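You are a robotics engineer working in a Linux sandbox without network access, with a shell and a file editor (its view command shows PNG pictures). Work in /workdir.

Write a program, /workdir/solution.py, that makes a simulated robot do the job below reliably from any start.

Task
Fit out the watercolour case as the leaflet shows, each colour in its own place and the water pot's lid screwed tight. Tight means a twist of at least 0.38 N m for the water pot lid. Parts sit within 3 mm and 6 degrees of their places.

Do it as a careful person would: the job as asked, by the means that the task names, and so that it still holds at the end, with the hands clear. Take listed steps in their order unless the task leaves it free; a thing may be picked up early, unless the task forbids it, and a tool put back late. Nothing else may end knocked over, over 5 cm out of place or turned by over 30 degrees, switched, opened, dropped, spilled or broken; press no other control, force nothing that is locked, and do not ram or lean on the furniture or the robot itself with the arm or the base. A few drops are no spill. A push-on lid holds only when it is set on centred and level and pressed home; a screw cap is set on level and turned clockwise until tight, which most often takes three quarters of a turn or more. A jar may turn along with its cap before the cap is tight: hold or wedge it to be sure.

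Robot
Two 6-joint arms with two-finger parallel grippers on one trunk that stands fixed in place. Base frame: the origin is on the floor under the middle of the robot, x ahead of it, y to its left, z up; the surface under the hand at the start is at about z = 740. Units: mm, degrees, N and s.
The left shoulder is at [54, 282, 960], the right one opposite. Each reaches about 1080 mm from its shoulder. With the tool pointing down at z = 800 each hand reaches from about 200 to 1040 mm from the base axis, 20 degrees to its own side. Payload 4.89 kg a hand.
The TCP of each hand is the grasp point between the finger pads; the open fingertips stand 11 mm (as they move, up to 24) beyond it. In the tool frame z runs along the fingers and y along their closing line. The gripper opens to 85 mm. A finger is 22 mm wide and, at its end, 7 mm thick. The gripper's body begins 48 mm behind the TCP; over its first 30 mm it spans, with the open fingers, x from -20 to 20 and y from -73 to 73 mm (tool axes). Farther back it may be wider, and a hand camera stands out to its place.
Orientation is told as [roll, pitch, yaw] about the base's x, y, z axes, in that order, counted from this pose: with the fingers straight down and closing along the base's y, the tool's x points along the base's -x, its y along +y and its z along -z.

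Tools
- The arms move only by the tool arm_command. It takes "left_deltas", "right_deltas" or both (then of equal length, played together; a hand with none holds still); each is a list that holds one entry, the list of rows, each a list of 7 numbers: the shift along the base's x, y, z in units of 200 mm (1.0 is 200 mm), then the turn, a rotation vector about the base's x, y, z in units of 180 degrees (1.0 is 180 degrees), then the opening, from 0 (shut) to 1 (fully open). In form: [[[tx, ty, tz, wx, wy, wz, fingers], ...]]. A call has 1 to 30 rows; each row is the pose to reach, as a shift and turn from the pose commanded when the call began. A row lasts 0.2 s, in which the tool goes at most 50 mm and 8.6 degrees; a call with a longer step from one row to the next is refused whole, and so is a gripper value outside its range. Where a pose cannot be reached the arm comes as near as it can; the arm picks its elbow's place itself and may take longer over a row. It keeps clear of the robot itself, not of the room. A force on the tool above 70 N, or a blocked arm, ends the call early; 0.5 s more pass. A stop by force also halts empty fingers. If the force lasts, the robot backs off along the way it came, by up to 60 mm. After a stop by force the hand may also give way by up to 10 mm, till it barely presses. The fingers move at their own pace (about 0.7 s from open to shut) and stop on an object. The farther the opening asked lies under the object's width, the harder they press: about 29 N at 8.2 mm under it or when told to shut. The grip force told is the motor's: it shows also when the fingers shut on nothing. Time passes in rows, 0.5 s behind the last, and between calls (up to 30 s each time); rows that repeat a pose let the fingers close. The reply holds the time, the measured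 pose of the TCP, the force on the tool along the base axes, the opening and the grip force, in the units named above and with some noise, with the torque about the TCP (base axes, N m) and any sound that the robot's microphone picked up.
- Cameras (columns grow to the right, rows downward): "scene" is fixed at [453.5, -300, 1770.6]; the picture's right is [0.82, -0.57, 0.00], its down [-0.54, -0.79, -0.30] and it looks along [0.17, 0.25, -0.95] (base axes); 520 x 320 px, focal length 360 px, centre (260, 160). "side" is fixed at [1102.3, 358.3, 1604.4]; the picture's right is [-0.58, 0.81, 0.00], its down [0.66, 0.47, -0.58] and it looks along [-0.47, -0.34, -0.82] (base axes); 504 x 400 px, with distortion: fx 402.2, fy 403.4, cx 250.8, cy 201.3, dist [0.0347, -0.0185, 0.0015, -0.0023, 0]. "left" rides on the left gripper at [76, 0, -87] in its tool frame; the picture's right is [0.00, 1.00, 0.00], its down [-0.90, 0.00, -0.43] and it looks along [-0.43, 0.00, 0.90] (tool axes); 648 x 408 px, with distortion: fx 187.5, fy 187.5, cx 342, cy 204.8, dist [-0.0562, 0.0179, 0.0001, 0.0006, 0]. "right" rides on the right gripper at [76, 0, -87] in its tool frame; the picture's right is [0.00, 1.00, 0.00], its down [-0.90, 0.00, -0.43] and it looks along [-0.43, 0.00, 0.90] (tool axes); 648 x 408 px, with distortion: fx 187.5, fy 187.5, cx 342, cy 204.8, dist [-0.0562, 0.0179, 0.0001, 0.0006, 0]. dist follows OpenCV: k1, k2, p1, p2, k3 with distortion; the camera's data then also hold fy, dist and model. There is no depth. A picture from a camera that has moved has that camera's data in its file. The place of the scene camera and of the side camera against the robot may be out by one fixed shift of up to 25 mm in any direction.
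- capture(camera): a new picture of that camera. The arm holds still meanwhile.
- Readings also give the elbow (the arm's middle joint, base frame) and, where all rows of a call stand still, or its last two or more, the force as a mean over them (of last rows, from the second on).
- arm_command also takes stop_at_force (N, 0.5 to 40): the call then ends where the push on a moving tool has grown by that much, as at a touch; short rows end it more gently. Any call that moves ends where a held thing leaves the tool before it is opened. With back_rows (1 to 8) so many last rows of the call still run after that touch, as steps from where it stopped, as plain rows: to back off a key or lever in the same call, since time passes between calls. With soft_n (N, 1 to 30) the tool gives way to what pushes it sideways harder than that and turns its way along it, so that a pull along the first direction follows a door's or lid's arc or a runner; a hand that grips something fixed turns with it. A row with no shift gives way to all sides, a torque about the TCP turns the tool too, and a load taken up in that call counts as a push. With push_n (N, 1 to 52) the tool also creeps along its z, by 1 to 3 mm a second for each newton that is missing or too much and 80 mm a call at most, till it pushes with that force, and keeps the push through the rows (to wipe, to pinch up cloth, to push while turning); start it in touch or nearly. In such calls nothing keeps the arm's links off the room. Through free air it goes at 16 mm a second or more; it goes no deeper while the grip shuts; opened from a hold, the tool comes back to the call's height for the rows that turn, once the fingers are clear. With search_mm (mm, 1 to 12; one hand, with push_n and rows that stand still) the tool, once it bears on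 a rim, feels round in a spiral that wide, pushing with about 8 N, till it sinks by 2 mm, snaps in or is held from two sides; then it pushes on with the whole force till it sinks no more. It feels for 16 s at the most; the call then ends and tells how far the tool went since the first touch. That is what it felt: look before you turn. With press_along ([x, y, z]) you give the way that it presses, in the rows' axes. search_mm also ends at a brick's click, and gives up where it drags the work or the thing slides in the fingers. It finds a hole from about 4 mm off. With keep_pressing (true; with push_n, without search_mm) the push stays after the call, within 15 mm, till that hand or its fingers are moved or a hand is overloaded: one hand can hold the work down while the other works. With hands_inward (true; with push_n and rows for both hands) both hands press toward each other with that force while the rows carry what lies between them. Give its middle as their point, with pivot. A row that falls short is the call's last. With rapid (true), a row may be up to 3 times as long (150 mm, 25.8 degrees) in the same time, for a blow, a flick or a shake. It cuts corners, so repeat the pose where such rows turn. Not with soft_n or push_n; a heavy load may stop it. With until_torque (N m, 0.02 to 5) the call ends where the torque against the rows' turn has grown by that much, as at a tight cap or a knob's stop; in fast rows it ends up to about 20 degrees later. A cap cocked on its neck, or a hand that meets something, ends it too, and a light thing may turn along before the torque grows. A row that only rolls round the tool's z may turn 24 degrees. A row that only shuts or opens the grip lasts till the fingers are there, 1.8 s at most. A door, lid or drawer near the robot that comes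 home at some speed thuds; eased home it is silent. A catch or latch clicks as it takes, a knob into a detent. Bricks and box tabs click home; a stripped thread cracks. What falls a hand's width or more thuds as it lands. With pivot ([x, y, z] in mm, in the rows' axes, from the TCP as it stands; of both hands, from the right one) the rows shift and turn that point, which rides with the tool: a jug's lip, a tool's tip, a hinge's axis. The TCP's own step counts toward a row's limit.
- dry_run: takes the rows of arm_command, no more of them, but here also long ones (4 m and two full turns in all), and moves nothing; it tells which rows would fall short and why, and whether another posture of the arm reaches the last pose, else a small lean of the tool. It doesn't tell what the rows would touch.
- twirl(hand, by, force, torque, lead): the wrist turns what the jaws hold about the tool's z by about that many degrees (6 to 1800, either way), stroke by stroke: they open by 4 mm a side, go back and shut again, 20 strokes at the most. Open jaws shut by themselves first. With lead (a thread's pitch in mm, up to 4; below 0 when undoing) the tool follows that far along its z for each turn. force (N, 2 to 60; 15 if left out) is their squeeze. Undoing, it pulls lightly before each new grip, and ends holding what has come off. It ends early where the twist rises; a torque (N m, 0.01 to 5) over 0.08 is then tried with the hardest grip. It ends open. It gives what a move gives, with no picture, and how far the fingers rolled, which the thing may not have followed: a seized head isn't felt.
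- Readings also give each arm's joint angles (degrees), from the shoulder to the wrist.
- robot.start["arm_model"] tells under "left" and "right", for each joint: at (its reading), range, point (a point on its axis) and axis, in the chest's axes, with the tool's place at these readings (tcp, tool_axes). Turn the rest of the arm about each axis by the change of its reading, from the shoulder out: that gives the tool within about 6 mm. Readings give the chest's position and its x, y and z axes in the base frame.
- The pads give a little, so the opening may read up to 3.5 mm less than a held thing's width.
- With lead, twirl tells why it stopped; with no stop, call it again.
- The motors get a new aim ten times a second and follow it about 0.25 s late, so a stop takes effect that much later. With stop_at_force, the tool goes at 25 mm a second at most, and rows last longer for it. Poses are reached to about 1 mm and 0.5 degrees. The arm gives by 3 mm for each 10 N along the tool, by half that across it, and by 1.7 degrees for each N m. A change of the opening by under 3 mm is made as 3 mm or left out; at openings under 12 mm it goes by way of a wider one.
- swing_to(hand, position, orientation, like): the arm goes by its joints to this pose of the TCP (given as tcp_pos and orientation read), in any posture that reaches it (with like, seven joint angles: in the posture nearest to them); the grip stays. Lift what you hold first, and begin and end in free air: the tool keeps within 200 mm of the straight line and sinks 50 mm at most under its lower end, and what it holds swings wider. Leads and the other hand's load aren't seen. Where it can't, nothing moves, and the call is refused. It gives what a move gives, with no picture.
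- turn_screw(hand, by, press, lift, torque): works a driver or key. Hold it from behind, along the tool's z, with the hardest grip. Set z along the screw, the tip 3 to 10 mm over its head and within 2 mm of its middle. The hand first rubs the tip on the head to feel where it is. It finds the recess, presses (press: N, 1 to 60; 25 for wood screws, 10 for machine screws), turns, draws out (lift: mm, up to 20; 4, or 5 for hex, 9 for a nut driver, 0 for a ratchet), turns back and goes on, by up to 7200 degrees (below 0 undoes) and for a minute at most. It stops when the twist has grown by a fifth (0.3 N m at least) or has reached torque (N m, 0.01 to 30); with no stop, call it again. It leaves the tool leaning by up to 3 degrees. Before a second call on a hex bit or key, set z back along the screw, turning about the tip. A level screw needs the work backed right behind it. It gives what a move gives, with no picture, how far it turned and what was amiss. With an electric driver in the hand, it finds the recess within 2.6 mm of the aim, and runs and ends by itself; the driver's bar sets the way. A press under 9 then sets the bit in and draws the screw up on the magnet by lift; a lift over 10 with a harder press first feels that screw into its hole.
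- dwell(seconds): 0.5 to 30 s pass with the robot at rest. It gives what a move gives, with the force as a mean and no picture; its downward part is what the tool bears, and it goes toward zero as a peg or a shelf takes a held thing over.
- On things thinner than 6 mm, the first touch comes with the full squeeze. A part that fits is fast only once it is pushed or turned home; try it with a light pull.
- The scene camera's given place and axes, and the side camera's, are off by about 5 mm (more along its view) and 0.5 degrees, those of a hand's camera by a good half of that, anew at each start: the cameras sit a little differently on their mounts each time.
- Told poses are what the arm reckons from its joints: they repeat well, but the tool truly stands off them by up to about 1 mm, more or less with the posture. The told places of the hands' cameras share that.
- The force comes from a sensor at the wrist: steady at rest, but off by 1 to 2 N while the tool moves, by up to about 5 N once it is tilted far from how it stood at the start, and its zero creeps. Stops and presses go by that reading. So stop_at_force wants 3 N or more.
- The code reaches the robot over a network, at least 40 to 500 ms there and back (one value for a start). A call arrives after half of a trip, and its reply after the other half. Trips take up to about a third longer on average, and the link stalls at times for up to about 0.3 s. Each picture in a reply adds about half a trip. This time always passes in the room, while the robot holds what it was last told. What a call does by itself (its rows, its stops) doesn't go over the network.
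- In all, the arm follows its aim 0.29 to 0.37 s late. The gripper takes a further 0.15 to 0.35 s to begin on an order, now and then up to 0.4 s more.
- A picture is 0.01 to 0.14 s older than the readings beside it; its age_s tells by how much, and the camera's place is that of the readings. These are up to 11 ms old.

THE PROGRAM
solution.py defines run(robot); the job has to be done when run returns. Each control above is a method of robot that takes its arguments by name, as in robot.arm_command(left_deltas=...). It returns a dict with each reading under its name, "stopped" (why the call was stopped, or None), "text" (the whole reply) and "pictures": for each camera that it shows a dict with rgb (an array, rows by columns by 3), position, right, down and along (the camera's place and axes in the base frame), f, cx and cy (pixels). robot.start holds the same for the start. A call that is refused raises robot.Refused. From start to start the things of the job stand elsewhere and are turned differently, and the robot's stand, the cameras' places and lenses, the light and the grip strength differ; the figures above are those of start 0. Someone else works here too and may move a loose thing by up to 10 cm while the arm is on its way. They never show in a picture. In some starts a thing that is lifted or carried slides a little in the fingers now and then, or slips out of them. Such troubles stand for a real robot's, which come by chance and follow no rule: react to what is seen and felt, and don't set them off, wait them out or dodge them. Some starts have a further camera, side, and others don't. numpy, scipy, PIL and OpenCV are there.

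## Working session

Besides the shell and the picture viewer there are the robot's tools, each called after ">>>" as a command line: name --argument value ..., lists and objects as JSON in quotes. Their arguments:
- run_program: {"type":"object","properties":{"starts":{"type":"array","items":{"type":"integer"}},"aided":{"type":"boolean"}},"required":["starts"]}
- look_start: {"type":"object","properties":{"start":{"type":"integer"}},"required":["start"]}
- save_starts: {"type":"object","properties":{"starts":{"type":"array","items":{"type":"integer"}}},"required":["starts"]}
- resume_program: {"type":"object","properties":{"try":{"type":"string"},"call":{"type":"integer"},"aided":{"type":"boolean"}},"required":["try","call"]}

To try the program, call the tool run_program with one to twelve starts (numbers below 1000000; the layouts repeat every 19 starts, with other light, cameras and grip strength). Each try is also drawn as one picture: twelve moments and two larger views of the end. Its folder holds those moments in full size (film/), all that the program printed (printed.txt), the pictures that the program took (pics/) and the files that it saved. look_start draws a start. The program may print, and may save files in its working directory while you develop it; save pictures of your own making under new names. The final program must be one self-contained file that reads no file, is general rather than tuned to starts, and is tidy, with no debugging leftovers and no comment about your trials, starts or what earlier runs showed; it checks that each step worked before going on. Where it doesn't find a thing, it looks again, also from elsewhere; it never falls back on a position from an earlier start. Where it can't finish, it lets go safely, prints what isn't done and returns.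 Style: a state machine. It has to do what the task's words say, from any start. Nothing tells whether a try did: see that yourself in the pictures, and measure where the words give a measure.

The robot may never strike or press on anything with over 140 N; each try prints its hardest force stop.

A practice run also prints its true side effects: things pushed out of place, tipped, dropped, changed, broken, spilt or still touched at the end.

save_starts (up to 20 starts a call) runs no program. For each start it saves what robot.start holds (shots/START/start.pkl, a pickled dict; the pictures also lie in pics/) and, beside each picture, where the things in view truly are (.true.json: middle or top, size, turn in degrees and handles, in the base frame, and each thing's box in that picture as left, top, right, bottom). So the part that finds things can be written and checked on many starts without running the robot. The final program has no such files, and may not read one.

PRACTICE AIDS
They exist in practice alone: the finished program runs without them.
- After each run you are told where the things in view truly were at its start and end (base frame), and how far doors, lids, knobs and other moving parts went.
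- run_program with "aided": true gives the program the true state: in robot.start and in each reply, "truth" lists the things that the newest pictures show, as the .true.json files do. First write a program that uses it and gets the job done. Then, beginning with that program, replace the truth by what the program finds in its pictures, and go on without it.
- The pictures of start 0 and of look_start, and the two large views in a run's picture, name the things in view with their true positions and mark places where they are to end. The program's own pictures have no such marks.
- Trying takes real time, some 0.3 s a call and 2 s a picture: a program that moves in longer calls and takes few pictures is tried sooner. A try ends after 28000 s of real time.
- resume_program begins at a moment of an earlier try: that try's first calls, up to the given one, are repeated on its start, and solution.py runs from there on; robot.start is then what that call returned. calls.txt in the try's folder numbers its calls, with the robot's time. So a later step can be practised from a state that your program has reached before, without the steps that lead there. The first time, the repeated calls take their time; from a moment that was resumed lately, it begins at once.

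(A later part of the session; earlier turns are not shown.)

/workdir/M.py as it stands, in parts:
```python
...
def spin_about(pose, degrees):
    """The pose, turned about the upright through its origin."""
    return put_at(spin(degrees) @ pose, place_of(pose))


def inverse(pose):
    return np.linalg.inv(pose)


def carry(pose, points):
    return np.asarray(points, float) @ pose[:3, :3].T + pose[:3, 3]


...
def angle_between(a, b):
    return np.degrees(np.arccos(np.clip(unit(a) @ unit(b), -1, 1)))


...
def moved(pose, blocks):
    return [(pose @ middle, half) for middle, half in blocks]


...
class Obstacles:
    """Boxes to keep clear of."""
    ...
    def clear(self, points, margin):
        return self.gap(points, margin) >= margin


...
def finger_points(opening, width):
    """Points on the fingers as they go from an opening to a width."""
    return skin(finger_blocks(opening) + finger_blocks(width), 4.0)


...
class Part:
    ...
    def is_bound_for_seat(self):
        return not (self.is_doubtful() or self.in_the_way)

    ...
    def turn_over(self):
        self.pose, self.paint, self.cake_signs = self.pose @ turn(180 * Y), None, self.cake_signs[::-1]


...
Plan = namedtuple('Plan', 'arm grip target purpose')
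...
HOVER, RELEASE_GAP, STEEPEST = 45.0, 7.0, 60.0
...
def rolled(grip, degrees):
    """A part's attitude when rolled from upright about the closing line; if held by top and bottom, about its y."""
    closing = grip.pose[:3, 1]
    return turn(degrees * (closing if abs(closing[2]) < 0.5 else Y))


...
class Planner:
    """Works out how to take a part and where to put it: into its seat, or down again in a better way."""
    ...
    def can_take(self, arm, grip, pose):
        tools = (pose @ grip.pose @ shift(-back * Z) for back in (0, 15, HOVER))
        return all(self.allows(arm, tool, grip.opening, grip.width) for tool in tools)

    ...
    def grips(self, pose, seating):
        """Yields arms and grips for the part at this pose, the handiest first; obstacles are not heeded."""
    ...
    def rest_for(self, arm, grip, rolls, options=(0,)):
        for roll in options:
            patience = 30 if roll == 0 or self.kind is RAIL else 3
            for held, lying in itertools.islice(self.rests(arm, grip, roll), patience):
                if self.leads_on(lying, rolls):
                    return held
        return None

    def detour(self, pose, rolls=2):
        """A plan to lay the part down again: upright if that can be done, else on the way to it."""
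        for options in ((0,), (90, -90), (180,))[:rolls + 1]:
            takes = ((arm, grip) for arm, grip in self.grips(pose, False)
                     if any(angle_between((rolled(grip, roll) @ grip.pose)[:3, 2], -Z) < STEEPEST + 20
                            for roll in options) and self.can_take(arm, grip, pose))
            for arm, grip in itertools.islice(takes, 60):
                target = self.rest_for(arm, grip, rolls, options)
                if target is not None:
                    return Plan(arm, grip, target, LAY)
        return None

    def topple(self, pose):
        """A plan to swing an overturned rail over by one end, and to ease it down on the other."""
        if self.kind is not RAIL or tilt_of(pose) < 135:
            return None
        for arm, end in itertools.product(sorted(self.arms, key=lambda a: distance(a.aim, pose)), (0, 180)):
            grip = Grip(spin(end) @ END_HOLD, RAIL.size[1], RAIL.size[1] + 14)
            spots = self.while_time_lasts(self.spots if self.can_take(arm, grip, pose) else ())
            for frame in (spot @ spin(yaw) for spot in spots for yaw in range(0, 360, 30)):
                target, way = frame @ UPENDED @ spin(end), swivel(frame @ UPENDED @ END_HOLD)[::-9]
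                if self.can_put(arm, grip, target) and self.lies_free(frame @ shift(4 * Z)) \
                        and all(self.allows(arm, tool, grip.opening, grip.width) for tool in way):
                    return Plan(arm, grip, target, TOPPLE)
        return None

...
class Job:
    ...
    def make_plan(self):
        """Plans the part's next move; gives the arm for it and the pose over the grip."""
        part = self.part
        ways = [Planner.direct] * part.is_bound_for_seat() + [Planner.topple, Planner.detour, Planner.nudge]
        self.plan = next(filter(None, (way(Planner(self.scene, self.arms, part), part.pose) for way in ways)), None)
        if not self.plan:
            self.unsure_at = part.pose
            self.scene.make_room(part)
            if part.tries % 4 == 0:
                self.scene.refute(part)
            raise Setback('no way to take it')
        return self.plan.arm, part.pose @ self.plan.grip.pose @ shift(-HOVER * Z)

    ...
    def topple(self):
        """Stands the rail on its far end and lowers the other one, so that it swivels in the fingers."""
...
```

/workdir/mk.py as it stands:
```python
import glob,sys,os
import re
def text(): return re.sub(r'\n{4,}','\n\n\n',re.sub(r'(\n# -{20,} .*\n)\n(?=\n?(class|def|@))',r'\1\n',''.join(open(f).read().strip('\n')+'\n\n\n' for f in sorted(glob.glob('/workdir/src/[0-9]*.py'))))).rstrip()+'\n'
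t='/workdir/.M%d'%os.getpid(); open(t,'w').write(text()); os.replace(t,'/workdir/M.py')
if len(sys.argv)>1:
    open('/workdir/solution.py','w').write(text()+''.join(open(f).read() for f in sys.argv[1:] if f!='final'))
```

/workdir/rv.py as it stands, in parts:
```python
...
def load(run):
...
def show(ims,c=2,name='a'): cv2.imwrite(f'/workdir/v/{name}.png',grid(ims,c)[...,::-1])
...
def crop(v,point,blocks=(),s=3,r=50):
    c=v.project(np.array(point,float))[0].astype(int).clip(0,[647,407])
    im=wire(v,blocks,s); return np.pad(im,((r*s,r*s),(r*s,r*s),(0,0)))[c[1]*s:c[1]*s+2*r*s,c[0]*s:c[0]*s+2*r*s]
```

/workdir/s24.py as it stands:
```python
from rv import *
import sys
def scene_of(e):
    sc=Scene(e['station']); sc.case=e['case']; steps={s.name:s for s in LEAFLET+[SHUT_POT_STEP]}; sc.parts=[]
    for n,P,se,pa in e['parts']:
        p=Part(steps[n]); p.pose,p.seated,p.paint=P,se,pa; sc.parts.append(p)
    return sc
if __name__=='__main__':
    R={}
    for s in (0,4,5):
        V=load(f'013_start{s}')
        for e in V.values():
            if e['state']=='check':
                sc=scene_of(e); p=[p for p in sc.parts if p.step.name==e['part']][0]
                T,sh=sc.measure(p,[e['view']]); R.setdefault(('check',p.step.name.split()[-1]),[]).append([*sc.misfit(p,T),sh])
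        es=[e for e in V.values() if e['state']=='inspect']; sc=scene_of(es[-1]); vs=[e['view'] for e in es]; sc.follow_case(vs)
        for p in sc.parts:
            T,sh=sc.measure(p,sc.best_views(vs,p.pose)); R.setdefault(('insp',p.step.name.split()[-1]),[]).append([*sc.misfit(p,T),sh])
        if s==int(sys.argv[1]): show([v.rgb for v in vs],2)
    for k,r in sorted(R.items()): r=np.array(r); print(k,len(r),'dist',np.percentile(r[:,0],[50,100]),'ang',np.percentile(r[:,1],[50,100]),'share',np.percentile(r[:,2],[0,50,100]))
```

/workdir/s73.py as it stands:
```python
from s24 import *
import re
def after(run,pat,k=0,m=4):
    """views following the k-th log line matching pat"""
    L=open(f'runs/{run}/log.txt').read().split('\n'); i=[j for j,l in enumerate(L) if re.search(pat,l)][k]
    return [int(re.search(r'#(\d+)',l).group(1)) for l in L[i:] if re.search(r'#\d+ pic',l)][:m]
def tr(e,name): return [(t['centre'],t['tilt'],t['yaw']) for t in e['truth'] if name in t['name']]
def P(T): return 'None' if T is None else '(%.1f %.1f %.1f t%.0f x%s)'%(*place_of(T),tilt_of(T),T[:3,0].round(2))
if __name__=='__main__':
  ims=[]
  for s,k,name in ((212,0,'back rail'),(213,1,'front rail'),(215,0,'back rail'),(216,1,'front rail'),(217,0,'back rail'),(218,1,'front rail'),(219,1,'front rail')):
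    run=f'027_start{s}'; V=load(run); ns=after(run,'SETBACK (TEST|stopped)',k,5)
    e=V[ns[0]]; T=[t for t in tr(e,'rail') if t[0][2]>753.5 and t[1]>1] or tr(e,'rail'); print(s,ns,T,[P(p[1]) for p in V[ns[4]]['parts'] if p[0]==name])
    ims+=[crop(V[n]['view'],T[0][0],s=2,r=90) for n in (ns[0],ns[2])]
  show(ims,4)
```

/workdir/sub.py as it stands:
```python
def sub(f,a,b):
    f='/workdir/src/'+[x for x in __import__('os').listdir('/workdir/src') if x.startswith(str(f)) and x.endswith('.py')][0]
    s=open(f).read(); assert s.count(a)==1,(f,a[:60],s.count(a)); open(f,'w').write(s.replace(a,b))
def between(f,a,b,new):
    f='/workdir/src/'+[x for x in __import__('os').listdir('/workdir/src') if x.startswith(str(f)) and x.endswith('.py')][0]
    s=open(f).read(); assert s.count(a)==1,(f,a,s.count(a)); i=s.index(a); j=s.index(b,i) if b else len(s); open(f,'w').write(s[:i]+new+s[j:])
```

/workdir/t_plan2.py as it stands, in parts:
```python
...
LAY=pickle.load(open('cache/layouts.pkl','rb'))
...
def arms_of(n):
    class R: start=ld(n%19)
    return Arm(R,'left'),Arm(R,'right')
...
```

View /workdir/v/a.png

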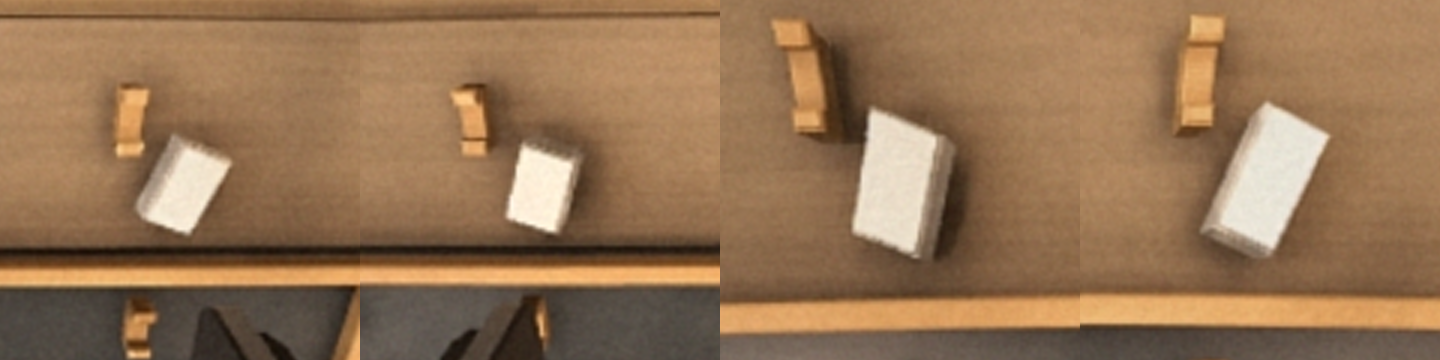

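```bash
cd /workdir && export OMP_NUM_THREADS=1 && python - <<'E'
from sub import *
between(8,"    def detour(self, pose, rolls=2):","    def topple(self, pose):",
'''    def detour(self, pose, rolls=2, suits=lambda grip: True):
        """A plan to lay the part down again: upright if that can be done, else on the way to it."""
        for options in ((0,), (90, -90), (180,))[:rolls + 1]:
            takes = ((arm, grip) for arm, grip in self.grips(pose, False)
                     if any(angle_between((rolled(grip, roll) @ grip.pose)[:3, 2], -Z) < STEEPEST + 20
                            for roll in options) and suits(grip) and self.can_take(arm, grip, pose))
            for arm, grip in itertools.islice(takes, 60):
                target = self.rest_for(arm, grip, rolls, options)
                if target is not None:
                    return Plan(arm, grip, target, LAY)
        return None

    def askew(self, pose):
        """A plan for a part that is hemmed in: the jaws come down askew to it, and turn it as they shut."""
        body = Obstacles(moved(pose, self.kind.body))
        for yaw in () if self.kind.is_round or self.kind.is_long else (20, -20):
            turned = spin_about(pose, yaw)
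            plan = self.detour(turned, suits=lambda grip: body.clear(
                carry(turned @ grip.pose, finger_points(grip.opening, grip.opening)), 1.5))
            if plan:
                grip = plan.grip._replace(pose=inverse(pose) @ turned @ plan.grip.pose)
                return Plan(plan.arm, grip, plan.target @ inverse(turned) @ pose, LAY)
        return None

''')
sub(9,'''        ways = [Planner.direct] * part.is_bound_for_seat() + [Planner.topple, Planner.detour, Planner.nudge]
''','''        ways = [Planner.direct] * part.is_bound_for_seat() \\
            + [Planner.topple, Planner.detour, Planner.nudge, Planner.askew]
''')
E
python mk.py; cat > s78.py <<'E'
from s73 import *
from t_plan2 import arms_of
V=load('027_start215'); e=V[788]; sc=scene_of(e); p=[q for q in sc.parts if q.step.name=='red pan'][0]; arms=arms_of(215)
print(P(p.pose),p.paint)
for flip in (0,1):
    if flip: p.turn_over()
    for way in (Planner.direct,Planner.detour,Planner.nudge,Planner.askew):
        t0=time.time(); pl=way(Planner(sc,arms,p),p.pose); print(flip,way.__name__,pl and (pl.arm.name,P(p.pose@pl.grip.pose),pl.grip[1:],P(pl.target),P(pl.target@pl.grip.pose)),'%.1f'%(time.time()-t0))
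E
python s78.py; (python t_rail.py 2>&1 | cut -c1-170)
```

```text
(696.1 110.7 756.1 t0 x[ 0.37  0.93 -0.  ]) [0.63 1.43 1.39 1.38 1.29 1.35 1.32 1.37 1.27 1.33 1.29 1.24]
0 direct None 0.3
0 detour None 3.9
0 nudge None 1.2
0 askew ('left', '(696.1 110.7 779.7 t180 x[-1.    0.03  0.  ])', (np.float64(19.0), np.float64(33.0)), '(755.4 249.2 756.1 t0 x[0.34 0.94 0.  ])', '(755.4 249.2 779.7 t180 x[-1.  0. -0.])') 0.2
1 direct None 0.0
1 detour None 3.9
1 nudge None 1.2
1 askew ('left', '(709.7 110.3 775.4 t145 x[-0.82  0.02  0.57])', (np.float64(19.0), np.float64(33.0)), '(755.4 249.2 765.1 t100 x[-0.06 -0.94 -0.34])', '(738.7 249.2 781.8 t135 x[-0.71  0.   -0.71])') 0.6
022_start106 99 seek seat [699.0, 96.0, 761.0] 0 [-0.27 -0.1   0.04 -0.39  0.    0.44] 5s
024_start117 96 seek seat [760.0, 96.0, 761.0] 180 [ 0.11  0.61  2.92 -0.02 -0.    0.49] 5s
024_start117 148 look seat [760.0, 96.0, 761.0] 180 [ 0.46 -0.17  2.92  0.05 -0.    0.51] 0s
024_start117 706 look seat [761.0, 96.0, 761.0] 180 [-0.09  0.18  4.16 -0.31 -2.68  0.75] 0s
024_start117 715 seek seat [762.0, 96.0, 761.0] 180 [-0.13  0.24  2.92 -0.26 -0.    0.46] 5s
027_start216 89 seek odd [666.0, -40.0, 766.0] 1 [-0.26 -0.26  0.76 -0.21 -1.    0.44] 4s
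027_start216 101 look odd [666.0, -40.0, 766.0] 1 [-0.91  0.21  2.62  0.01  0.41  0.62] 0s
027_start217 97 look mat [767.0, -219.0, 753.0] 0 [ 0.23  0.36 -0.14 -0.26  0.    0.38] 0s
027_start218 130 seek odd [627.0, -314.0, 771.0] 13 None 6s
027_start219 203 look odd [649.0, 86.0, 764.0] 2 [ 5.15 -0.07  0.2   0.08 -2.    0.63] 0s
('look', 'mat') 37 / 38 rms [0.44 0.32 0.24 0.23 0.  ] share [0.68 0.82]
('look', 'odd') 21 / 23 rms [0.53 0.47 0.88 0.32 0.95] share [0.63 0.81]
('look', 'seat') 1 / 2 rms [0. 0. 0. 0. 0.] share [0. 0.]
('seek', 'mat') 3 / 3 rms [0.7  0.7  0.15 0.41 0.  ] share [0.77 0.78]
('seek', 'odd') 15 / 17 rms [0.72 0.65 0.86 0.48 1.35] share [0.54 0.64]
('seek', 'seat') 35 / 38 rms [0.64 0.6  0.24 0.3  0.  ] share [0.45 0.59]
```

```bash
cd /workdir && export OMP_NUM_THREADS=1 && grep -n -A4 "#97 pic" runs/027_start217/log.txt | cut -c1-200; cat t_sur2.py; cat > s79.py <<'E'
from s73 import *
V=load('027_start217'); show([crop(V[n]['view'],[767,-219,753],s=2,r=130) for n in (97,99)],2)
E
python s79.py
```

```text
146: 167.9    #97 pic left
147- 169.8    #98 l 2  o51 [759.8, -193.6, 818.7] [-0.2, -5.1, -71.6] F [0.2, 0.1, -0.1] T [-0.02, 0.05, 0.0] w 51.1 0.0  
148- 169.8    #99 pic left
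149- 169.8   SETBACK it is not where it was seen
150- 169.8 recover back rail cpu20
from s24 import *
def report(sc,T):
    out=''
    for p in sc.parts:
        nm=p.step.name
        if p.pose is None: out+=' MISSING '+nm; continue
        c=[t for t in T if nm.split()[-1] in t['name'].split()[-1:]]
        if c:
            t=min(c,key=lambda t:np.linalg.norm(t['centre']-place_of(p.pose))); e=np.linalg.norm(t['centre']-place_of(p.pose)); tt=t['tilt']; tp=tilt_of(p.pose)
            if p.kind is PAN and p.is_pale(): tt=min(tt,180-tt); tp=min(tp,180-tp)
            if e>3 or abs(tt-tp)>9 or (p.kind is PAN and not p.is_doubtful() and nm.split()[0] not in t['name']): out+=' [%s/%s s%.2f at%s e%.1f tilt %d/%d%s]'%(nm,t['name'].split()[0],p.share,place_of(p.pose).round(),e,tilt_of(p.pose),t['tilt'],' ?' if p.is_doubtful() else '')
        elif tilt_of(p.pose)>5 and p.kind is not BRUSH: out+=' (%s s%.2f t%d)'%(nm,p.share,tilt_of(p.pose))
    return out
if __name__=='__main__':
  for run in sys.argv[1:]:
    V=load(run); es=[e for e in V.values() if e['state']=='set_up']; e1=[e for e in V.values() if e['state']!='set_up'][0]
    T=list({(t['name'],tuple(np.round(t['centre'],-1))):t for e in es for t in e['truth'] or []}.values())
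    vs=[e['view'] for e in es if e['view'].eye[2]<1100]
    sc=Scene(e1['station']); t0=time.time(); sc.survey(vs)
    print(run,len(vs),'%.0fs'%(time.time()-t0),report(sc,T),'| low',sorted((round(float(p.share),2),p.step.name) for p in sc.parts)[:2],flush=True)
```

View /workdir/v/a.png

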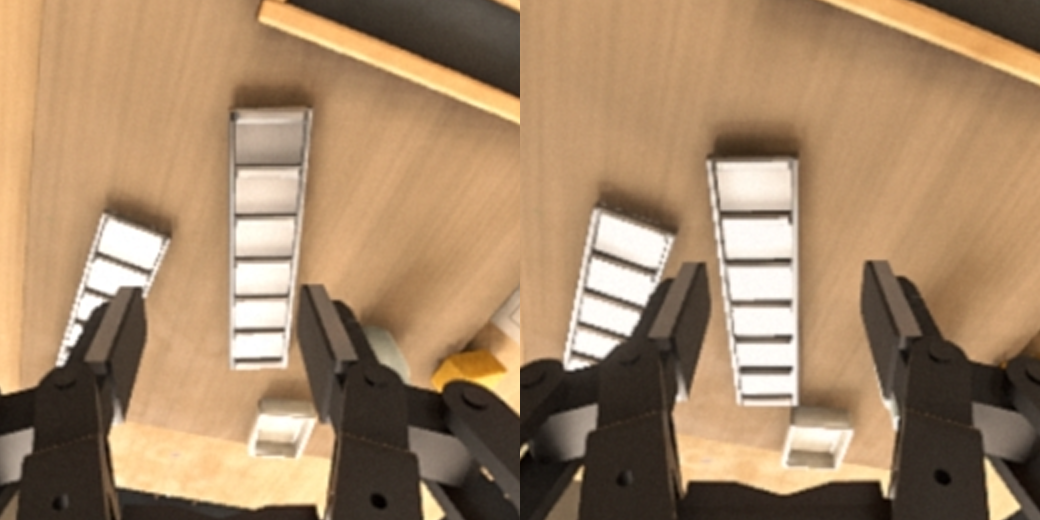

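```bash
cd /workdir && export OMP_NUM_THREADS=1 && (python t_sur2.py 027_start212 027_start213 027_start214 027_start215 024_start117 022_start106 > o1.txt 2>&1 & python t_sur2.py 027_start216 027_start217 027_start218 027_start219 022_start107 022_start110 > o2.txt 2>&1; wait); cut -c1-260 o1.txt o2.txt; rm -rf src_029; cp -r src src_029; python mk.py shim.py; awk 'length>120' M.py
```

```text
027_start212 34 14s  | low [(0.63, 'back rail'), (0.63, 'sponge')]
027_start213 34 9s  (water pot s0.77 t15) | low [(0.7, 'lid'), (0.71, 'beige pan')]
027_start214 34 13s  [white pan/white s0.47 at[518. 424. 747.] e3.6 tilt 0/90 ?] | low [(0.47, 'white pan'), (0.61, 'beige pan')]
027_start215 34 12s  (lid s0.69 t20) | low [(0.59, 'sponge'), (0.64, 'yellow pan')]
024_start117 26 12s  | low [(0.51, 'red pan'), (0.57, 'white pan')]
022_start106 26 11s  (sponge s0.79 t16) | low [(0.45, 'yellow pan'), (0.47, 'green pan')]
027_start216 34 12s  (lid s0.71 t22) | low [(0.62, 'sponge'), (0.65, 'dish')]
027_start217 34 11s  (sponge s0.76 t22) | low [(0.49, 'green pan'), (0.5, 'brown pan')]
027_start218 34 13s  | low [(0.5, 'beige pan'), (0.59, 'orange pan')]
027_start219 34 12s  | low [(0.65, 'dish'), (0.7, 'orange pan')]
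022_start107 26 11s  (lid s0.67 t12) | low [(0.61, 'beige pan'), (0.61, 'orange pan')]
022_start110 26 9s  | low [(0.47, 'orange pan'), (0.51, 'black pan')]
```

>>> run_program --starts '[221,222,223,224,225,226,227,228,229,230,231,232]'

```text
start 221: the program ran to its end; ended at 1038 s after 576 calls; force stops 0; side effects: none; picture: runs/029_start221/film.png
truly, at the start (base frame, mm): watercolour case middle [665.0, -60.0, 760.0], turned -90.0 degrees; pan rail middle [530.0, -345.0, 753.0], turned -90.0 degrees; white paint pan middle [668.0, 164.0, 756.0], turned -1.0 degrees; yellow paint pan middle [475.0, 268.0, 747.0], turned 23.0 degrees; orange paint pan middle [538.0, 314.0, 756.0], turned -64.0 degrees; red paint pan middle [587.0, 139.0, 756.0], turned 56.0 degrees; pink paint pan middle [643.0, 386.0, 751.0], turned 164.0 degrees; purple paint pan middle [481.0, 34.0, 752.0], turned 53.0 degrees; pan rail middle [599.0, -322.0, 753.0], turned 103.0 degrees; blue paint pan middle [740.0, 381.0, 747.0], turned 89.0 degrees; teal paint pan middle [710.0, 271.0, 756.0], turned 32.0 degrees; green paint pan middle [743.0, 324.0, 756.0], turned 94.0 degrees; beige paint pan middle [555.0, 207.0, 756.0], turned 177.0 degrees; brown paint pan middle [651.0, 116.0, 756.0], turned 91.0 degrees; black paint pan middle [483.0, 389.0, 747.0], turned -48.0 degrees; china mixing dish middle [662.0, -471.0, 756.0], turned -177.0 degrees
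truly, at the end (base frame, mm): watercolour case middle [666.0, -60.0, 760.0], turned -90.0 degrees; pan rail middle [649.0, -4.0, 761.0], turned -90.0 degrees; white paint pan middle [711.0, 61.0, 767.0], turned 90.0 degrees; yellow paint pan middle [710.0, 35.0, 767.0], turned 91.0 degrees; orange paint pan middle [710.0, 8.0, 767.0], turned -90.0 degrees; red paint pan middle [710.0, -17.0, 767.0], turned 90.0 degrees; pink paint pan middle [710.0, -43.0, 767.0], turned 90.0 degrees; purple paint pan middle [711.0, -69.0, 767.0], turned 90.0 degrees; pan rail middle [711.0, -4.0, 761.0], turned 90.0 degrees; blue paint pan middle [650.0, 60.0, 767.0], turned 90.0 degrees; teal paint pan middle [650.0, 34.0, 767.0], turned -90.0 degrees; green paint pan middle [650.0, 8.0, 767.0], turned 90.0 degrees; beige paint pan middle [649.0, -17.0, 767.0], turned 90.0 degrees; brown paint pan middle [650.0, -43.0, 767.0], turned 90.0 degrees; black paint pan middle [650.0, -69.0, 767.0], turned -90.0 degrees; china mixing dish middle [648.0, -149.0, 764.0], turned -90.0 degrees
Setback with the lid: the pot does not hang on it
The case is fitted out.
t 1037.8 cpu 41

start 222: the program ran to its end; ended at 1001 s after 562 calls; force stops 0; side effects: none; picture: runs/029_start222/film.png
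truly, at the start (base frame, mm): watercolour case middle [815.0, -160.0, 760.0], turned -90.0 degrees; pan rail middle [715.0, -581.0, 753.0], turned 13.0 degrees; white paint pan middle [850.0, 315.0, 747.0], turned 133.0 degrees; yellow paint pan middle [651.0, -22.0, 756.0], turned 168.0 degrees; orange paint pan middle [765.0, 180.0, 756.0], turned -74.0 degrees; red paint pan middle [823.0, 24.0, 756.0], turned 171.0 degrees; pink paint pan middle [666.0, 47.0, 756.0], turned -76.0 degrees; purple paint pan middle [669.0, 261.0, 756.0], turned -22.0 degrees; pan rail middle [706.0, -447.0, 753.0], turned 82.0 degrees; blue paint pan middle [799.0, 290.0, 747.0], turned 107.0 degrees; teal paint pan middle [731.0, 33.0, 756.0], turned 51.0 degrees; green paint pan middle [842.0, 161.0, 756.0], turned 15.0 degrees; beige paint pan middle [890.0, 21.0, 756.0], turned -111.0 degrees; brown paint pan middle [825.0, 103.0, 756.0], turned -52.0 degrees; black paint pan middle [895.0, 148.0, 756.0], turned 126.0 degrees; china mixing dish middle [874.0, -517.0, 756.0], turned -177.0 degrees
truly, at the end (base frame, mm): watercolour case middle [813.0, -161.0, 760.0], turned -91.0 degrees; pan rail middle [858.0, -105.0, 761.0], turned 89.0 degrees; white paint pan middle [859.0, -41.0, 767.0], turned -90.0 degrees; yellow paint pan middle [859.0, -67.0, 767.0], turned 90.0 degrees; orange paint pan middle [859.0, -93.0, 767.0], turned 90.0 degrees; red paint pan middle [858.0, -119.0, 767.0], turned 89.0 degrees; pink paint pan middle [858.0, -144.0, 767.0], turned -90.0 degrees; purple paint pan middle [858.0, -170.0, 767.0], turned 90.0 degrees; pan rail middle [797.0, -105.0, 761.0], turned 89.0 degrees; blue paint pan middle [798.0, -40.0, 767.0], turned 89.0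 degrees; teal paint pan middle [797.0, -66.0, 767.0], turned 89.0 degrees; green paint pan middle [797.0, -92.0, 767.0], turned 90.0 degrees; beige paint pan middle [797.0, -118.0, 767.0], turned -90.0 degrees; brown paint pan middle [796.0, -143.0, 767.0], turned -90.0 degrees; black paint pan middle [796.0, -170.0, 767.0], turned 89.0 degrees; china mixing dish middle [794.0, -248.0, 764.0], turned -91.0 degrees
The case is fitted out.
t 1000.7 cpu 35

start 223: the program ran to its end; ended at 1022 s after 540 calls; force stops 0; side effects: none; picture: runs/029_start223/film.png
truly, at the start (base frame, mm): watercolour case middle [815.0, -10.0, 760.0], turned -90.0 degrees; pan rail middle [679.0, -354.0, 753.0], turned -94.0 degrees; white paint pan middle [723.0, 201.0, 756.0], turned -77.0 degrees; yellow paint pan middle [687.0, 313.0, 756.0], turned -147.0 degrees; orange paint pan middle [787.0, 384.0, 756.0], turned 100.0 degrees; red paint pan middle [613.0, 339.0, 747.0], turned 11.0 degrees; pink paint pan middle [767.0, 496.0, 747.0], turned 124.0 degrees; purple paint pan middle [865.0, 377.0, 756.0], turned 42.0 degrees; pan rail middle [750.0, -295.0, 753.0], turned -90.0 degrees; blue paint pan middle [810.0, 237.0, 756.0], turned 21.0 degrees; teal paint pan middle [818.0, 440.0, 747.0], turned 147.0 degrees; green paint pan middle [676.0, 142.0, 756.0], turned 139.0 degrees; beige paint pan middle [819.0, 291.0, 756.0], turned 118.0 degrees; brown paint pan middle [724.0, 410.0, 756.0], turned -147.0 degrees; black paint pan middle [626.0, 240.0, 751.0], turned 102.0 degrees; china mixing dish middle [894.0, -399.0, 756.0], turned -1.0 degrees
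truly, at the end (base frame, mm): watercolour case middle [815.0, -10.0, 760.0], turned -90.0 degrees; pan rail middle [860.0, 46.0, 761.0], turned 90.0 degrees; white paint pan middle [860.0, 110.0, 767.0], turned -90.0 degrees; yellow paint pan middle [860.0, 84.0, 767.0], turned -90.0 degrees; orange paint pan middle [860.0, 58.0, 767.0], turned 90.0 degrees; red paint pan middle [859.0, 33.0, 767.0], turned -89.0 degrees; pink paint pan middle [859.0, 7.0, 767.0], turned 90.0 degrees; purple paint pan middle [859.0, -19.0, 767.0], turned 90.0 degrees; pan rail middle [799.0, 46.0, 761.0], turned -90.0 degrees; blue paint pan middle [800.0, 110.0, 767.0], turned -90.0 degrees; teal paint pan middle [800.0, 85.0, 767.0], turned -90.0 degrees; green paint pan middle [800.0, 59.0, 767.0], turned 90.0 degrees; beige paint pan middle [800.0, 33.0, 767.0], turned 90.0 degrees; brown paint pan middle [800.0, 7.0, 767.0], turned -89.0 degrees; black paint pan middle [799.0, -19.0, 767.0], turned 90.0 degrees; china mixing dish middle [798.0, -98.0, 764.0], turned 90.0 degrees
The case is fitted out.
t 1021.5 cpu 33

start 224: the program ran to its end; ended at 891 s after 513 calls; force stops 0; side effects: none; picture: runs/029_start224/film.png
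truly, at the start (base frame, mm): watercolour case middle [665.0, -60.0, 760.0], turned -90.0 degrees; pan rail middle [530.0, -345.0, 753.0], turned -90.0 degrees; white paint pan middle [673.0, 336.0, 756.0], turned 155.0 degrees; yellow paint pan middle [483.0, 187.0, 753.0], turned 140.0 degrees; orange paint pan middle [721.0, 362.0, 756.0], turned 120.0 degrees; red paint pan middle [734.0, 324.0, 756.0], turned 88.0 degrees; pink paint pan middle [507.0, 249.0, 756.0], turned -104.0 degrees; purple paint pan middle [530.0, 334.0, 756.0], turned 135.0 degrees; pan rail middle [600.0, -345.0, 753.0], turned -90.0 degrees; blue paint pan middle [677.0, 262.0, 756.0], turned -129.0 degrees; teal paint pan middle [504.0, 102.0, 756.0], turned -15.0 degrees; green paint pan middle [494.0, 388.0, 747.0], turned -65.0 degrees; beige paint pan middle [571.0, 358.0, 756.0], turned 0.0 degrees; brown paint pan middle [692.0, 187.0, 756.0], turned -71.0 degrees; black paint pan middle [587.0, 168.0, 756.0], turned 100.0 degrees; china mixing dish middle [731.0, -425.0, 756.0], turned 127.0 degrees
truly, at the end (base frame, mm): watercolour case middle [664.0, -60.0, 760.0], turned -90.0 degrees; pan rail middle [648.0, -4.0, 761.0], turned -90.0 degrees; white paint pan middle [710.0, 60.0, 767.0], turned 90.0 degrees; yellow paint pan middle [710.0, 34.0, 767.0], turned 90.0 degrees; orange paint pan middle [710.0, 8.0, 767.0], turned 90.0 degrees; red paint pan middle [710.0, -17.0, 767.0], turned 90.0 degrees; pink paint pan middle [710.0, -43.0, 767.0], turned -90.0 degrees; purple paint pan middle [710.0, -69.0, 767.0], turned 90.0 degrees; pan rail middle [710.0, -4.0, 761.0], turned -90.0 degrees; blue paint pan middle [648.0, 60.0, 767.0], turned -90.0 degrees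; teal paint pan middle [648.0, 34.0, 767.0], turned -90.0 degrees; green paint pan middle [648.0, 9.0, 767.0], turned -90.0 degrees; beige paint pan middle [648.0, -18.0, 767.0], turned -90.0 degrees; brown paint pan middle [649.0, -43.0, 767.0], turned -90.0 degrees; black paint pan middle [648.0, -69.0, 767.0], turned 90.0 degrees; china mixing dish middle [647.0, -148.0, 764.0], turned 90.0 degrees
The case is fitted out.
t 890.7 cpu 29

start 225: the program ran to its end; ended at 1217 s after 589 calls; force stops 0; side effects: none; picture: runs/029_start225/film.png
truly, at the start (base frame, mm): watercolour case middle [815.0, -110.0, 760.0], turned -90.0 degrees; pan rail middle [680.0, -395.0, 753.0], turned -90.0 degrees; white paint pan middle [914.0, 80.0, 756.0], turned 12.0 degrees; yellow paint pan middle [696.0, 254.0, 756.0], turned 61.0 degrees; orange paint pan middle [845.0, 317.0, 756.0], turned -129.0 degrees; red paint pan middle [678.0, 158.0, 756.0], turned -32.0 degrees; pink paint pan middle [802.0, 220.0, 756.0], turned 108.0 degrees; purple paint pan middle [644.0, 310.0, 756.0], turned 12.0 degrees; pan rail middle [750.0, -395.0, 753.0], turned -90.0 degrees; blue paint pan middle [628.0, 69.0, 752.0], turned -95.0 degrees; teal paint pan middle [645.0, 208.0, 756.0], turned 134.0 degrees; green paint pan middle [740.0, 135.0, 756.0], turned 127.0 degrees; beige paint pan middle [692.0, 62.0, 756.0], turned -40.0 degrees; brown paint pan middle [807.0, 76.0, 756.0], turned -31.0 degrees; black paint pan middle [814.0, 398.0, 747.0], turned -24.0 degrees; china mixing dish middle [882.0, -470.0, 756.0], turned 65.0 degrees
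truly, at the end (base frame, mm): watercolour case middle [814.0, -110.0, 760.0], turned -90.0 degrees; pan rail middle [798.0, -54.0, 761.0], turned -90.0 degrees; white paint pan middle [859.0, 10.0, 767.0], turned -90.0 degrees; yellow paint pan middle [859.0, -16.0, 767.0], turned 90.0 degrees; orange paint pan middle [859.0, -41.0, 767.0], turned 90.0 degrees; red paint pan middle [860.0, -67.0, 767.0], turned -90.0 degrees; pink paint pan middle [860.0, -93.0, 767.0], turned 90.0 degrees; purple paint pan middle [859.0, -119.0, 767.0], turned -90.0 degrees; pan rail middle [859.0, -54.0, 761.0], turned -90.0 degrees; blue paint pan middle [799.0, 11.0, 767.0], turned -90.0 degrees; teal paint pan middle [798.0, -15.0, 767.0], turned 89.0 degrees; green paint pan middle [799.0, -41.0, 767.0], turned 90.0 degrees; beige paint pan middle [799.0, -66.0, 767.0], turned -90.0 degrees; brown paint pan middle [799.0, -93.0, 767.0], turned 90.0 degrees; black paint pan middle [799.0, -119.0, 767.0], turned -90.0 degrees; china mixing dish middle [797.0, -198.0, 764.0], turned 91.0 degrees
Setback with the front rail: stopped in row 5 (right hand): the held thing left the tool; the commanded pose is now the measured one
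Setback with the beige pan: the grip missed
The case is fitted out.
t 1217.2 cpu 44

start 226: the program ran to its end; ended at 1125 s after 547 calls; force stops 0; side effects: none; picture: runs/029_start226/film.png
truly, at the start (base frame, mm): watercolour case middle [715.0, -10.0, 760.0], turned -90.0 degrees; pan rail middle [580.0, -295.0, 753.0], turned -90.0 degrees; white paint pan middle [520.0, 289.0, 747.0], turned 178.0 degrees; yellow paint pan middle [618.0, 405.0, 756.0], turned -127.0 degrees; orange paint pan middle [792.0, 356.0, 756.0], turned -87.0 degrees; red paint pan middle [625.0, 253.0, 756.0], turned -54.0 degrees; pink paint pan middle [672.0, 413.0, 756.0], turned -124.0 degrees; purple paint pan middle [786.0, 408.0, 756.0], turned 98.0 degrees; pan rail middle [650.0, -295.0, 753.0], turned -90.0 degrees; blue paint pan middle [647.0, 484.0, 747.0], turned -46.0 degrees; teal paint pan middle [731.0, 262.0, 756.0], turned -150.0 degrees; green paint pan middle [742.0, 179.0, 756.0], turned -39.0 degrees; beige paint pan middle [742.0, 377.0, 756.0], turned 0.0 degrees; brown paint pan middle [574.0, 261.0, 756.0], turned 113.0 degrees; black paint pan middle [619.0, 319.0, 756.0], turned -15.0 degrees; china mixing dish middle [774.0, -439.0, 756.0], turned -26.0 degrees
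truly, at the end (base frame, mm): watercolour case middle [715.0, -10.0, 760.0], turned -90.0 degrees; pan rail middle [698.0, 46.0, 761.0], turned -90.0 degrees; white paint pan middle [759.0, 110.0, 767.0], turned 90.0 degrees; yellow paint pan middle [760.0, 84.0, 767.0], turned -90.0 degrees; orange paint pan middle [759.0, 58.0, 767.0], turned -90.0 degrees; red paint pan middle [759.0, 33.0, 767.0], turned -90.0 degrees; pink paint pan middle [759.0, 7.0, 767.0], turned -90.0 degrees; purple paint pan middle [760.0, -19.0, 767.0], turned 90.0 degrees; pan rail middle [759.0, 46.0, 761.0], turned -90.0 degrees; blue paint pan middle [699.0, 111.0, 767.0], turned -90.0 degrees; teal paint pan middle [699.0, 85.0, 767.0], turned 90.0 degrees; green paint pan middle [698.0, 59.0, 767.0], turned -89.0 degrees; beige paint pan middle [698.0, 33.0, 767.0], turned -90.0 degrees; brown paint pan middle [698.0, 8.0, 767.0], turned 90.0 degrees; black paint pan middle [698.0, -18.0, 767.0], turned -89.0 degrees; china mixing dish middle [697.0, -97.0, 764.0], turned 90.0 degrees
Setback with the white pan: stopped in row 3 (left hand): the held thing left the tool; the commanded pose is now the measured one
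Setback with the white pan: the grip missed
The case is fitted out.
t 1124.7 cpu 44

start 227: the program ran to its end; ended at 871 s after 503 calls; force stops 0; side effects: none; picture: runs/029_start227/film.png
truly, at the start (base frame, mm): watercolour case middle [715.0, 40.0, 760.0], turned -90.0 degrees; pan rail middle [580.0, -245.0, 753.0], turned -90.0 degrees; white paint pan middle [736.0, 337.0, 756.0], turned -87.0 degrees; yellow paint pan middle [614.0, 281.0, 756.0], turned -125.0 degrees; orange paint pan middle [733.0, 387.0, 756.0], turned -27.0 degrees; red paint pan middle [777.0, 255.0, 756.0], turned -66.0 degrees; pink paint pan middle [670.0, 524.0, 747.0], turned 51.0 degrees; purple paint pan middle [795.0, 383.0, 756.0], turned -76.0 degrees; pan rail middle [650.0, -245.0, 753.0], turned -90.0 degrees; blue paint pan middle [615.0, 490.0, 747.0], turned 83.0 degrees; teal paint pan middle [770.0, 537.0, 747.0], turned -160.0 degrees; green paint pan middle [527.0, 483.0, 747.0], turned -36.0 degrees; beige paint pan middle [547.0, 375.0, 756.0], turned -46.0 degrees; brown paint pan middle [548.0, 222.0, 756.0], turned -10.0 degrees; black paint pan middle [682.0, 460.0, 756.0], turned 128.0 degrees; china mixing dish middle [756.0, -281.0, 756.0], turned -166.0 degrees
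truly, at the end (base frame, mm): watercolour case middle [715.0, 40.0, 760.0], turned -90.0 degrees; pan rail middle [699.0, 96.0, 761.0], turned -90.0 degrees; white paint pan middle [761.0, 161.0, 767.0], turned -90.0 degrees; yellow paint pan middle [761.0, 134.0, 767.0], turned -90.0 degrees; orange paint pan middle [760.0, 108.0, 767.0], turned -90.0 degrees; red paint pan middle [760.0, 83.0, 767.0], turned 90.0 degrees; pink paint pan middle [760.0, 57.0, 767.0], turned 90.0 degrees; purple paint pan middle [760.0, 31.0, 767.0], turned -89.0 degrees; pan rail middle [760.0, 96.0, 761.0], turned -90.0 degrees; blue paint pan middle [699.0, 160.0, 767.0], turned 90.0 degrees; teal paint pan middle [699.0, 134.0, 767.0], turned 91.0 degrees; green paint pan middle [699.0, 108.0, 767.0], turned -90.0 degrees; beige paint pan middle [700.0, 83.0, 767.0], turned -90.0 degrees; brown paint pan middle [699.0, 57.0, 767.0], turned -90.0 degrees; black paint pan middle [700.0, 31.0, 767.0], turned 90.0 degrees; china mixing dish middle [698.0, -48.0, 764.0], turned -90.0 degrees
The case is fitted out.
t 871.0 cpu 31

start 228: the program ran to its end; ended at 1015 s after 554 calls; force stops 0; side effects: none; picture: runs/029_start228/film.png
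truly, at the start (base frame, mm): watercolour case middle [765.0, -60.0, 760.0], turned -90.0 degrees; pan rail middle [630.0, -345.0, 753.0], turned -90.0 degrees; white paint pan middle [837.0, 186.0, 756.0], turned 53.0 degrees; yellow paint pan middle [666.0, 286.0, 756.0], turned 30.0 degrees; orange paint pan middle [789.0, 123.0, 756.0], turned -166.0 degrees; red paint pan middle [675.0, 196.0, 756.0], turned -107.0 degrees; pink paint pan middle [591.0, 305.0, 756.0], turned -35.0 degrees; purple paint pan middle [649.0, 366.0, 756.0], turned -180.0 degrees; pan rail middle [700.0, -345.0, 753.0], turned -90.0 degrees; blue paint pan middle [714.0, 262.0, 756.0], turned 160.0 degrees; teal paint pan middle [570.0, 194.0, 749.0], turned 118.0 degrees; green paint pan middle [583.0, 258.0, 753.0], turned 105.0 degrees; beige paint pan middle [709.0, 355.0, 756.0], turned -151.0 degrees; brown paint pan middle [806.0, 309.0, 756.0], turned 12.0 degrees; black paint pan middle [820.0, 356.0, 756.0], turned 68.0 degrees; china mixing dish middle [834.0, -445.0, 756.0], turned -73.0 degrees
truly, at the end (base frame, mm): watercolour case middle [765.0, -60.0, 760.0], turned -90.0 degrees; pan rail middle [749.0, -4.0, 761.0], turned -90.0 degrees; white paint pan middle [811.0, 60.0, 767.0], turned -89.0 degrees; yellow paint pan middle [810.0, 35.0, 767.0], turned -90.0 degrees; orange paint pan middle [810.0, 8.0, 767.0], turned -90.0 degrees; red paint pan middle [811.0, -17.0, 767.0], turned -90.0 degrees; pink paint pan middle [810.0, -44.0, 767.0], turned -90.0 degrees; purple paint pan middle [810.0, -69.0, 767.0], turned 90.0 degrees; pan rail middle [810.0, -4.0, 761.0], turned -90.0 degrees; blue paint pan middle [749.0, 61.0, 767.0], turned 90.0 degrees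; teal paint pan middle [749.0, 35.0, 767.0], turned -90.0 degrees; green paint pan middle [749.0, 9.0, 767.0], turned 90.0 degrees; beige paint pan middle [749.0, -17.0, 767.0], turned -90.0 degrees; brown paint pan middle [748.0, -43.0, 767.0], turned -90.0 degrees; black paint pan middle [748.0, -68.0, 767.0], turned 90.0 degrees; china mixing dish middle [749.0, -148.0, 764.0], turned -90.0 degrees
Setback with the brown pan: it is not where it was seen
The case is fitted out.
t 1015.4 cpu 35

start 229: the program ran to its end; ended at 1025 s after 549 calls; force stops 0; side effects: none; picture: runs/029_start229/film.png
truly, at the start (base frame, mm): watercolour case middle [715.0, -160.0, 760.0], turned -90.0 degrees; pan rail middle [580.0, -445.0, 753.0], turned -90.0 degrees; white paint pan middle [771.0, 43.0, 756.0], turned 163.0 degrees; yellow paint pan middle [716.0, 123.0, 756.0], turned -72.0 degrees; orange paint pan middle [521.0, 174.0, 749.0], turned 11.0 degrees; red paint pan middle [545.0, 30.0, 756.0], turned -44.0 degrees; pink paint pan middle [564.0, -46.0, 756.0], turned 3.0 degrees; purple paint pan middle [690.0, 214.0, 756.0], turned 161.0 degrees; pan rail middle [650.0, -445.0, 753.0], turned -90.0 degrees; blue paint pan middle [576.0, 315.0, 747.0], turned -69.0 degrees; teal paint pan middle [635.0, 305.0, 747.0], turned -94.0 degrees; green paint pan middle [756.0, 319.0, 747.0], turned 78.0 degrees; beige paint pan middle [606.0, 86.0, 756.0], turned 142.0 degrees; brown paint pan middle [607.0, 164.0, 756.0], turned -20.0 degrees; black paint pan middle [673.0, 67.0, 756.0], turned 116.0 degrees; china mixing dish middle [674.0, -588.0, 756.0], turned -16.0 degrees
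truly, at the end (base frame, mm): watercolour case middle [715.0, -160.0, 760.0], turned -90.0 degrees; pan rail middle [699.0, -104.0, 761.0], turned -90.0 degrees; white paint pan middle [759.0, -40.0, 767.0], turned 90.0 degrees; yellow paint pan middle [760.0, -66.0, 767.0], turned -90.0 degrees; orange paint pan middle [759.0, -92.0, 767.0], turned -90.0 degrees; red paint pan middle [760.0, -117.0, 767.0], turned -90.0 degrees; pink paint pan middle [760.0, -143.0, 767.0], turned 90.0 degrees; purple paint pan middle [760.0, -169.0, 767.0], turned 90.0 degrees; pan rail middle [760.0, -105.0, 761.0], turned -90.0 degrees; blue paint pan middle [699.0, -40.0, 767.0], turned -89.0 degrees; teal paint pan middle [698.0, -66.0, 767.0], turned 90.0 degrees; green paint pan middle [698.0, -91.0, 767.0], turned 90.0 degrees; beige paint pan middle [699.0, -117.0, 767.0], turned 90.0 degrees; brown paint pan middle [699.0, -143.0, 767.0], turned -90.0 degrees; black paint pan middle [699.0, -169.0, 767.0], turned 91.0 degrees; china mixing dish middle [698.0, -248.0, 764.0], turned 90.0 degrees
The case is fitted out.
t 1025.1 cpu 36

start 230: the program ran to its end; ended at 1024 s after 584 calls; force stops 0; side effects: none; picture: runs/029_start230/film.png
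truly, at the start (base frame, mm): watercolour case middle [715.0, -10.0, 760.0], turned -90.0 degrees; pan rail middle [587.0, -360.0, 753.0], turned -83.0 degrees; white paint pan middle [543.0, 397.0, 756.0], turned -116.0 degrees; yellow paint pan middle [718.0, 177.0, 756.0], turned 119.0 degrees; orange paint pan middle [690.0, 415.0, 756.0], turned 35.0 degrees; red paint pan middle [522.0, 268.0, 751.0], turned -147.0 degrees; pink paint pan middle [608.0, 322.0, 756.0], turned -84.0 degrees; purple paint pan middle [762.0, 291.0, 756.0], turned -97.0 degrees; pan rail middle [650.0, -295.0, 753.0], turned -90.0 degrees; blue paint pan middle [579.0, 126.0, 756.0], turned 159.0 degrees; teal paint pan middle [640.0, 205.0, 756.0], turned 130.0 degrees; green paint pan middle [639.0, 429.0, 752.0], turned -177.0 degrees; beige paint pan middle [795.0, 398.0, 756.0], turned -90.0 degrees; brown paint pan middle [726.0, 243.0, 756.0], turned 101.0 degrees; black paint pan middle [794.0, 185.0, 756.0], turned 69.0 degrees; china mixing dish middle [785.0, -433.0, 756.0], turned 174.0 degrees
truly, at the end (base frame, mm): watercolour case middle [714.0, -11.0, 760.0], turned -90.0 degrees; pan rail middle [698.0, 46.0, 761.0], turned -90.0 degrees; white paint pan middle [759.0, 110.0, 767.0], turned -90.0 degrees; yellow paint pan middle [759.0, 84.0, 767.0], turned 91.0 degrees; orange paint pan middle [760.0, 58.0, 767.0], turned -90.0 degrees; red paint pan middle [760.0, 32.0, 767.0], turned 90.0 degrees; pink paint pan middle [760.0, 6.0, 767.0], turned -90.0 degrees; purple paint pan middle [760.0, -20.0, 767.0], turned -90.0 degrees; pan rail middle [759.0, 45.0, 761.0], turned -90.0 degrees; blue paint pan middle [698.0, 110.0, 767.0], turned 91.0 degrees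; teal paint pan middle [698.0, 85.0, 767.0], turned 90.0 degrees; green paint pan middle [698.0, 59.0, 767.0], turned 91.0 degrees; beige paint pan middle [698.0, 33.0, 767.0], turned -89.0 degrees; brown paint pan middle [698.0, 6.0, 767.0], turned 91.0 degrees; black paint pan middle [698.0, -19.0, 767.0], turned 90.0 degrees; china mixing dish middle [698.0, -99.0, 764.0], turned -89.0 degrees
Setback with the beige pan: the grip missed
The case is fitted out.
t 1024.2 cpu 45

start 231: the program ran to its end; ended at 1027 s after 542 calls; force stops 0; side effects: none; picture: runs/029_start231/film.png
truly, at the start (base frame, mm): watercolour case middle [715.0, 40.0, 760.0], turned -90.0 degrees; pan rail middle [769.0, -318.0, 753.0], turned -5.0 degrees; white paint pan middle [563.0, 455.0, 756.0], turned -105.0 degrees; yellow paint pan middle [674.0, 359.0, 756.0], turned -149.0 degrees; orange paint pan middle [714.0, 226.0, 756.0], turned 18.0 degrees; red paint pan middle [547.0, 187.0, 756.0], turned 54.0 degrees; pink paint pan middle [693.0, 543.0, 747.0], turned 124.0 degrees; purple paint pan middle [792.0, 297.0, 756.0], turned 131.0 degrees; pan rail middle [650.0, -245.0, 753.0], turned -90.0 degrees; blue paint pan middle [792.0, 249.0, 756.0], turned 84.0 degrees; teal paint pan middle [590.0, 385.0, 756.0], turned -94.0 degrees; green paint pan middle [792.0, 372.0, 756.0], turned 171.0 degrees; beige paint pan middle [522.0, 343.0, 751.0], turned -33.0 degrees; brown paint pan middle [745.0, 479.0, 752.0], turned 121.0 degrees; black paint pan middle [734.0, 294.0, 756.0], turned -141.0 degrees; china mixing dish middle [734.0, -394.0, 756.0], turned 128.0 degrees
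truly, at the end (base frame, mm): watercolour case middle [714.0, 39.0, 760.0], turned -90.0 degrees; pan rail middle [759.0, 95.0, 761.0], turned 90.0 degrees; white paint pan middle [759.0, 159.0, 767.0], turned -90.0 degrees; yellow paint pan middle [759.0, 134.0, 767.0], turned 90.0 degrees; orange paint pan middle [759.0, 107.0, 767.0], turned 90.0 degrees; red paint pan middle [760.0, 82.0, 767.0], turned 90.0 degrees; pink paint pan middle [759.0, 56.0, 767.0], turned 90.0 degrees; purple paint pan middle [759.0, 30.0, 767.0], turned -90.0 degrees; pan rail middle [698.0, 95.0, 761.0], turned -90.0 degrees; blue paint pan middle [698.0, 160.0, 767.0], turned 90.0 degrees; teal paint pan middle [697.0, 134.0, 767.0], turned -90.0 degrees; green paint pan middle [697.0, 108.0, 767.0], turned 90.0 degrees; beige paint pan middle [697.0, 82.0, 767.0], turned -90.0 degrees; brown paint pan middle [698.0, 56.0, 767.0], turned 90.0 degrees; black paint pan middle [697.0, 31.0, 767.0], turned -90.0 degrees; china mixing dish middle [698.0, -50.0, 764.0], turned -90.0 degrees
Setback with the orange pan: it does not go into its seat
The case is fitted out.
t 1027.1 cpu 33

start 232: the program ran to its end; ended at 1199 s after 602 calls; force stops 0; side effects: none; picture: runs/029_start232/film.png
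truly, at the start (base frame, mm): watercolour case middle [815.0, -10.0, 760.0], turned -90.0 degrees; pan rail middle [669.0, -364.0, 753.0], turned -111.0 degrees; white paint pan middle [720.0, 412.0, 756.0], turned -85.0 degrees; yellow paint pan middle [873.0, 264.0, 756.0], turned 173.0 degrees; orange paint pan middle [799.0, 218.0, 756.0], turned 79.0 degrees; red paint pan middle [620.0, 106.0, 749.0], turned -19.0 degrees; pink paint pan middle [703.0, 475.0, 747.0], turned -4.0 degrees; purple paint pan middle [727.0, 239.0, 756.0], turned -117.0 degrees; pan rail middle [750.0, -295.0, 753.0], turned -90.0 degrees; blue paint pan middle [668.0, 174.0, 756.0], turned -102.0 degrees; teal paint pan middle [724.0, 333.0, 756.0], turned 140.0 degrees; green paint pan middle [822.0, 445.0, 747.0], turned 78.0 degrees; beige paint pan middle [759.0, 455.0, 747.0], turned 67.0 degrees; brown paint pan middle [649.0, 237.0, 756.0], turned -16.0 degrees; black paint pan middle [685.0, 299.0, 756.0], turned -2.0 degrees; china mixing dish middle [891.0, -422.0, 756.0], turned 9.0 degrees
truly, at the end (base frame, mm): watercolour case middle [815.0, -10.0, 760.0], turned -90.0 degrees; pan rail middle [799.0, 45.0, 761.0], turned -90.0 degrees; white paint pan middle [860.0, 110.0, 767.0], turned -91.0 degrees; yellow paint pan middle [860.0, 84.0, 767.0], turned 90.0 degrees; orange paint pan middle [860.0, 58.0, 767.0], turned 90.0 degrees; red paint pan middle [860.0, 33.0, 767.0], turned -90.0 degrees; pink paint pan middle [860.0, 6.0, 767.0], turned -90.0 degrees; purple paint pan middle [860.0, -19.0, 767.0], turned -90.0 degrees; pan rail middle [860.0, 45.0, 761.0], turned 90.0 degrees; blue paint pan middle [799.0, 110.0, 767.0], turned -90.0 degrees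; teal paint pan middle [799.0, 84.0, 767.0], turned 90.0 degrees; green paint pan middle [799.0, 58.0, 767.0], turned 90.0 degrees; beige paint pan middle [799.0, 32.0, 767.0], turned 90.0 degrees; brown paint pan middle [799.0, 6.0, 767.0], turned -90.0 degrees; black paint pan middle [799.0, -19.0, 767.0], turned -90.0 degrees; china mixing dish middle [798.0, -99.0, 764.0], turned 90.0 degrees
Setback with the back rail: the grip missed
Setback with the beige pan: stopped in row 12 (left hand): the held thing left the tool; the commanded pose is now the measured one
Setback with the dish: it does not go into its seat
The case is fitted out.
t 1199.2 cpu 43
```

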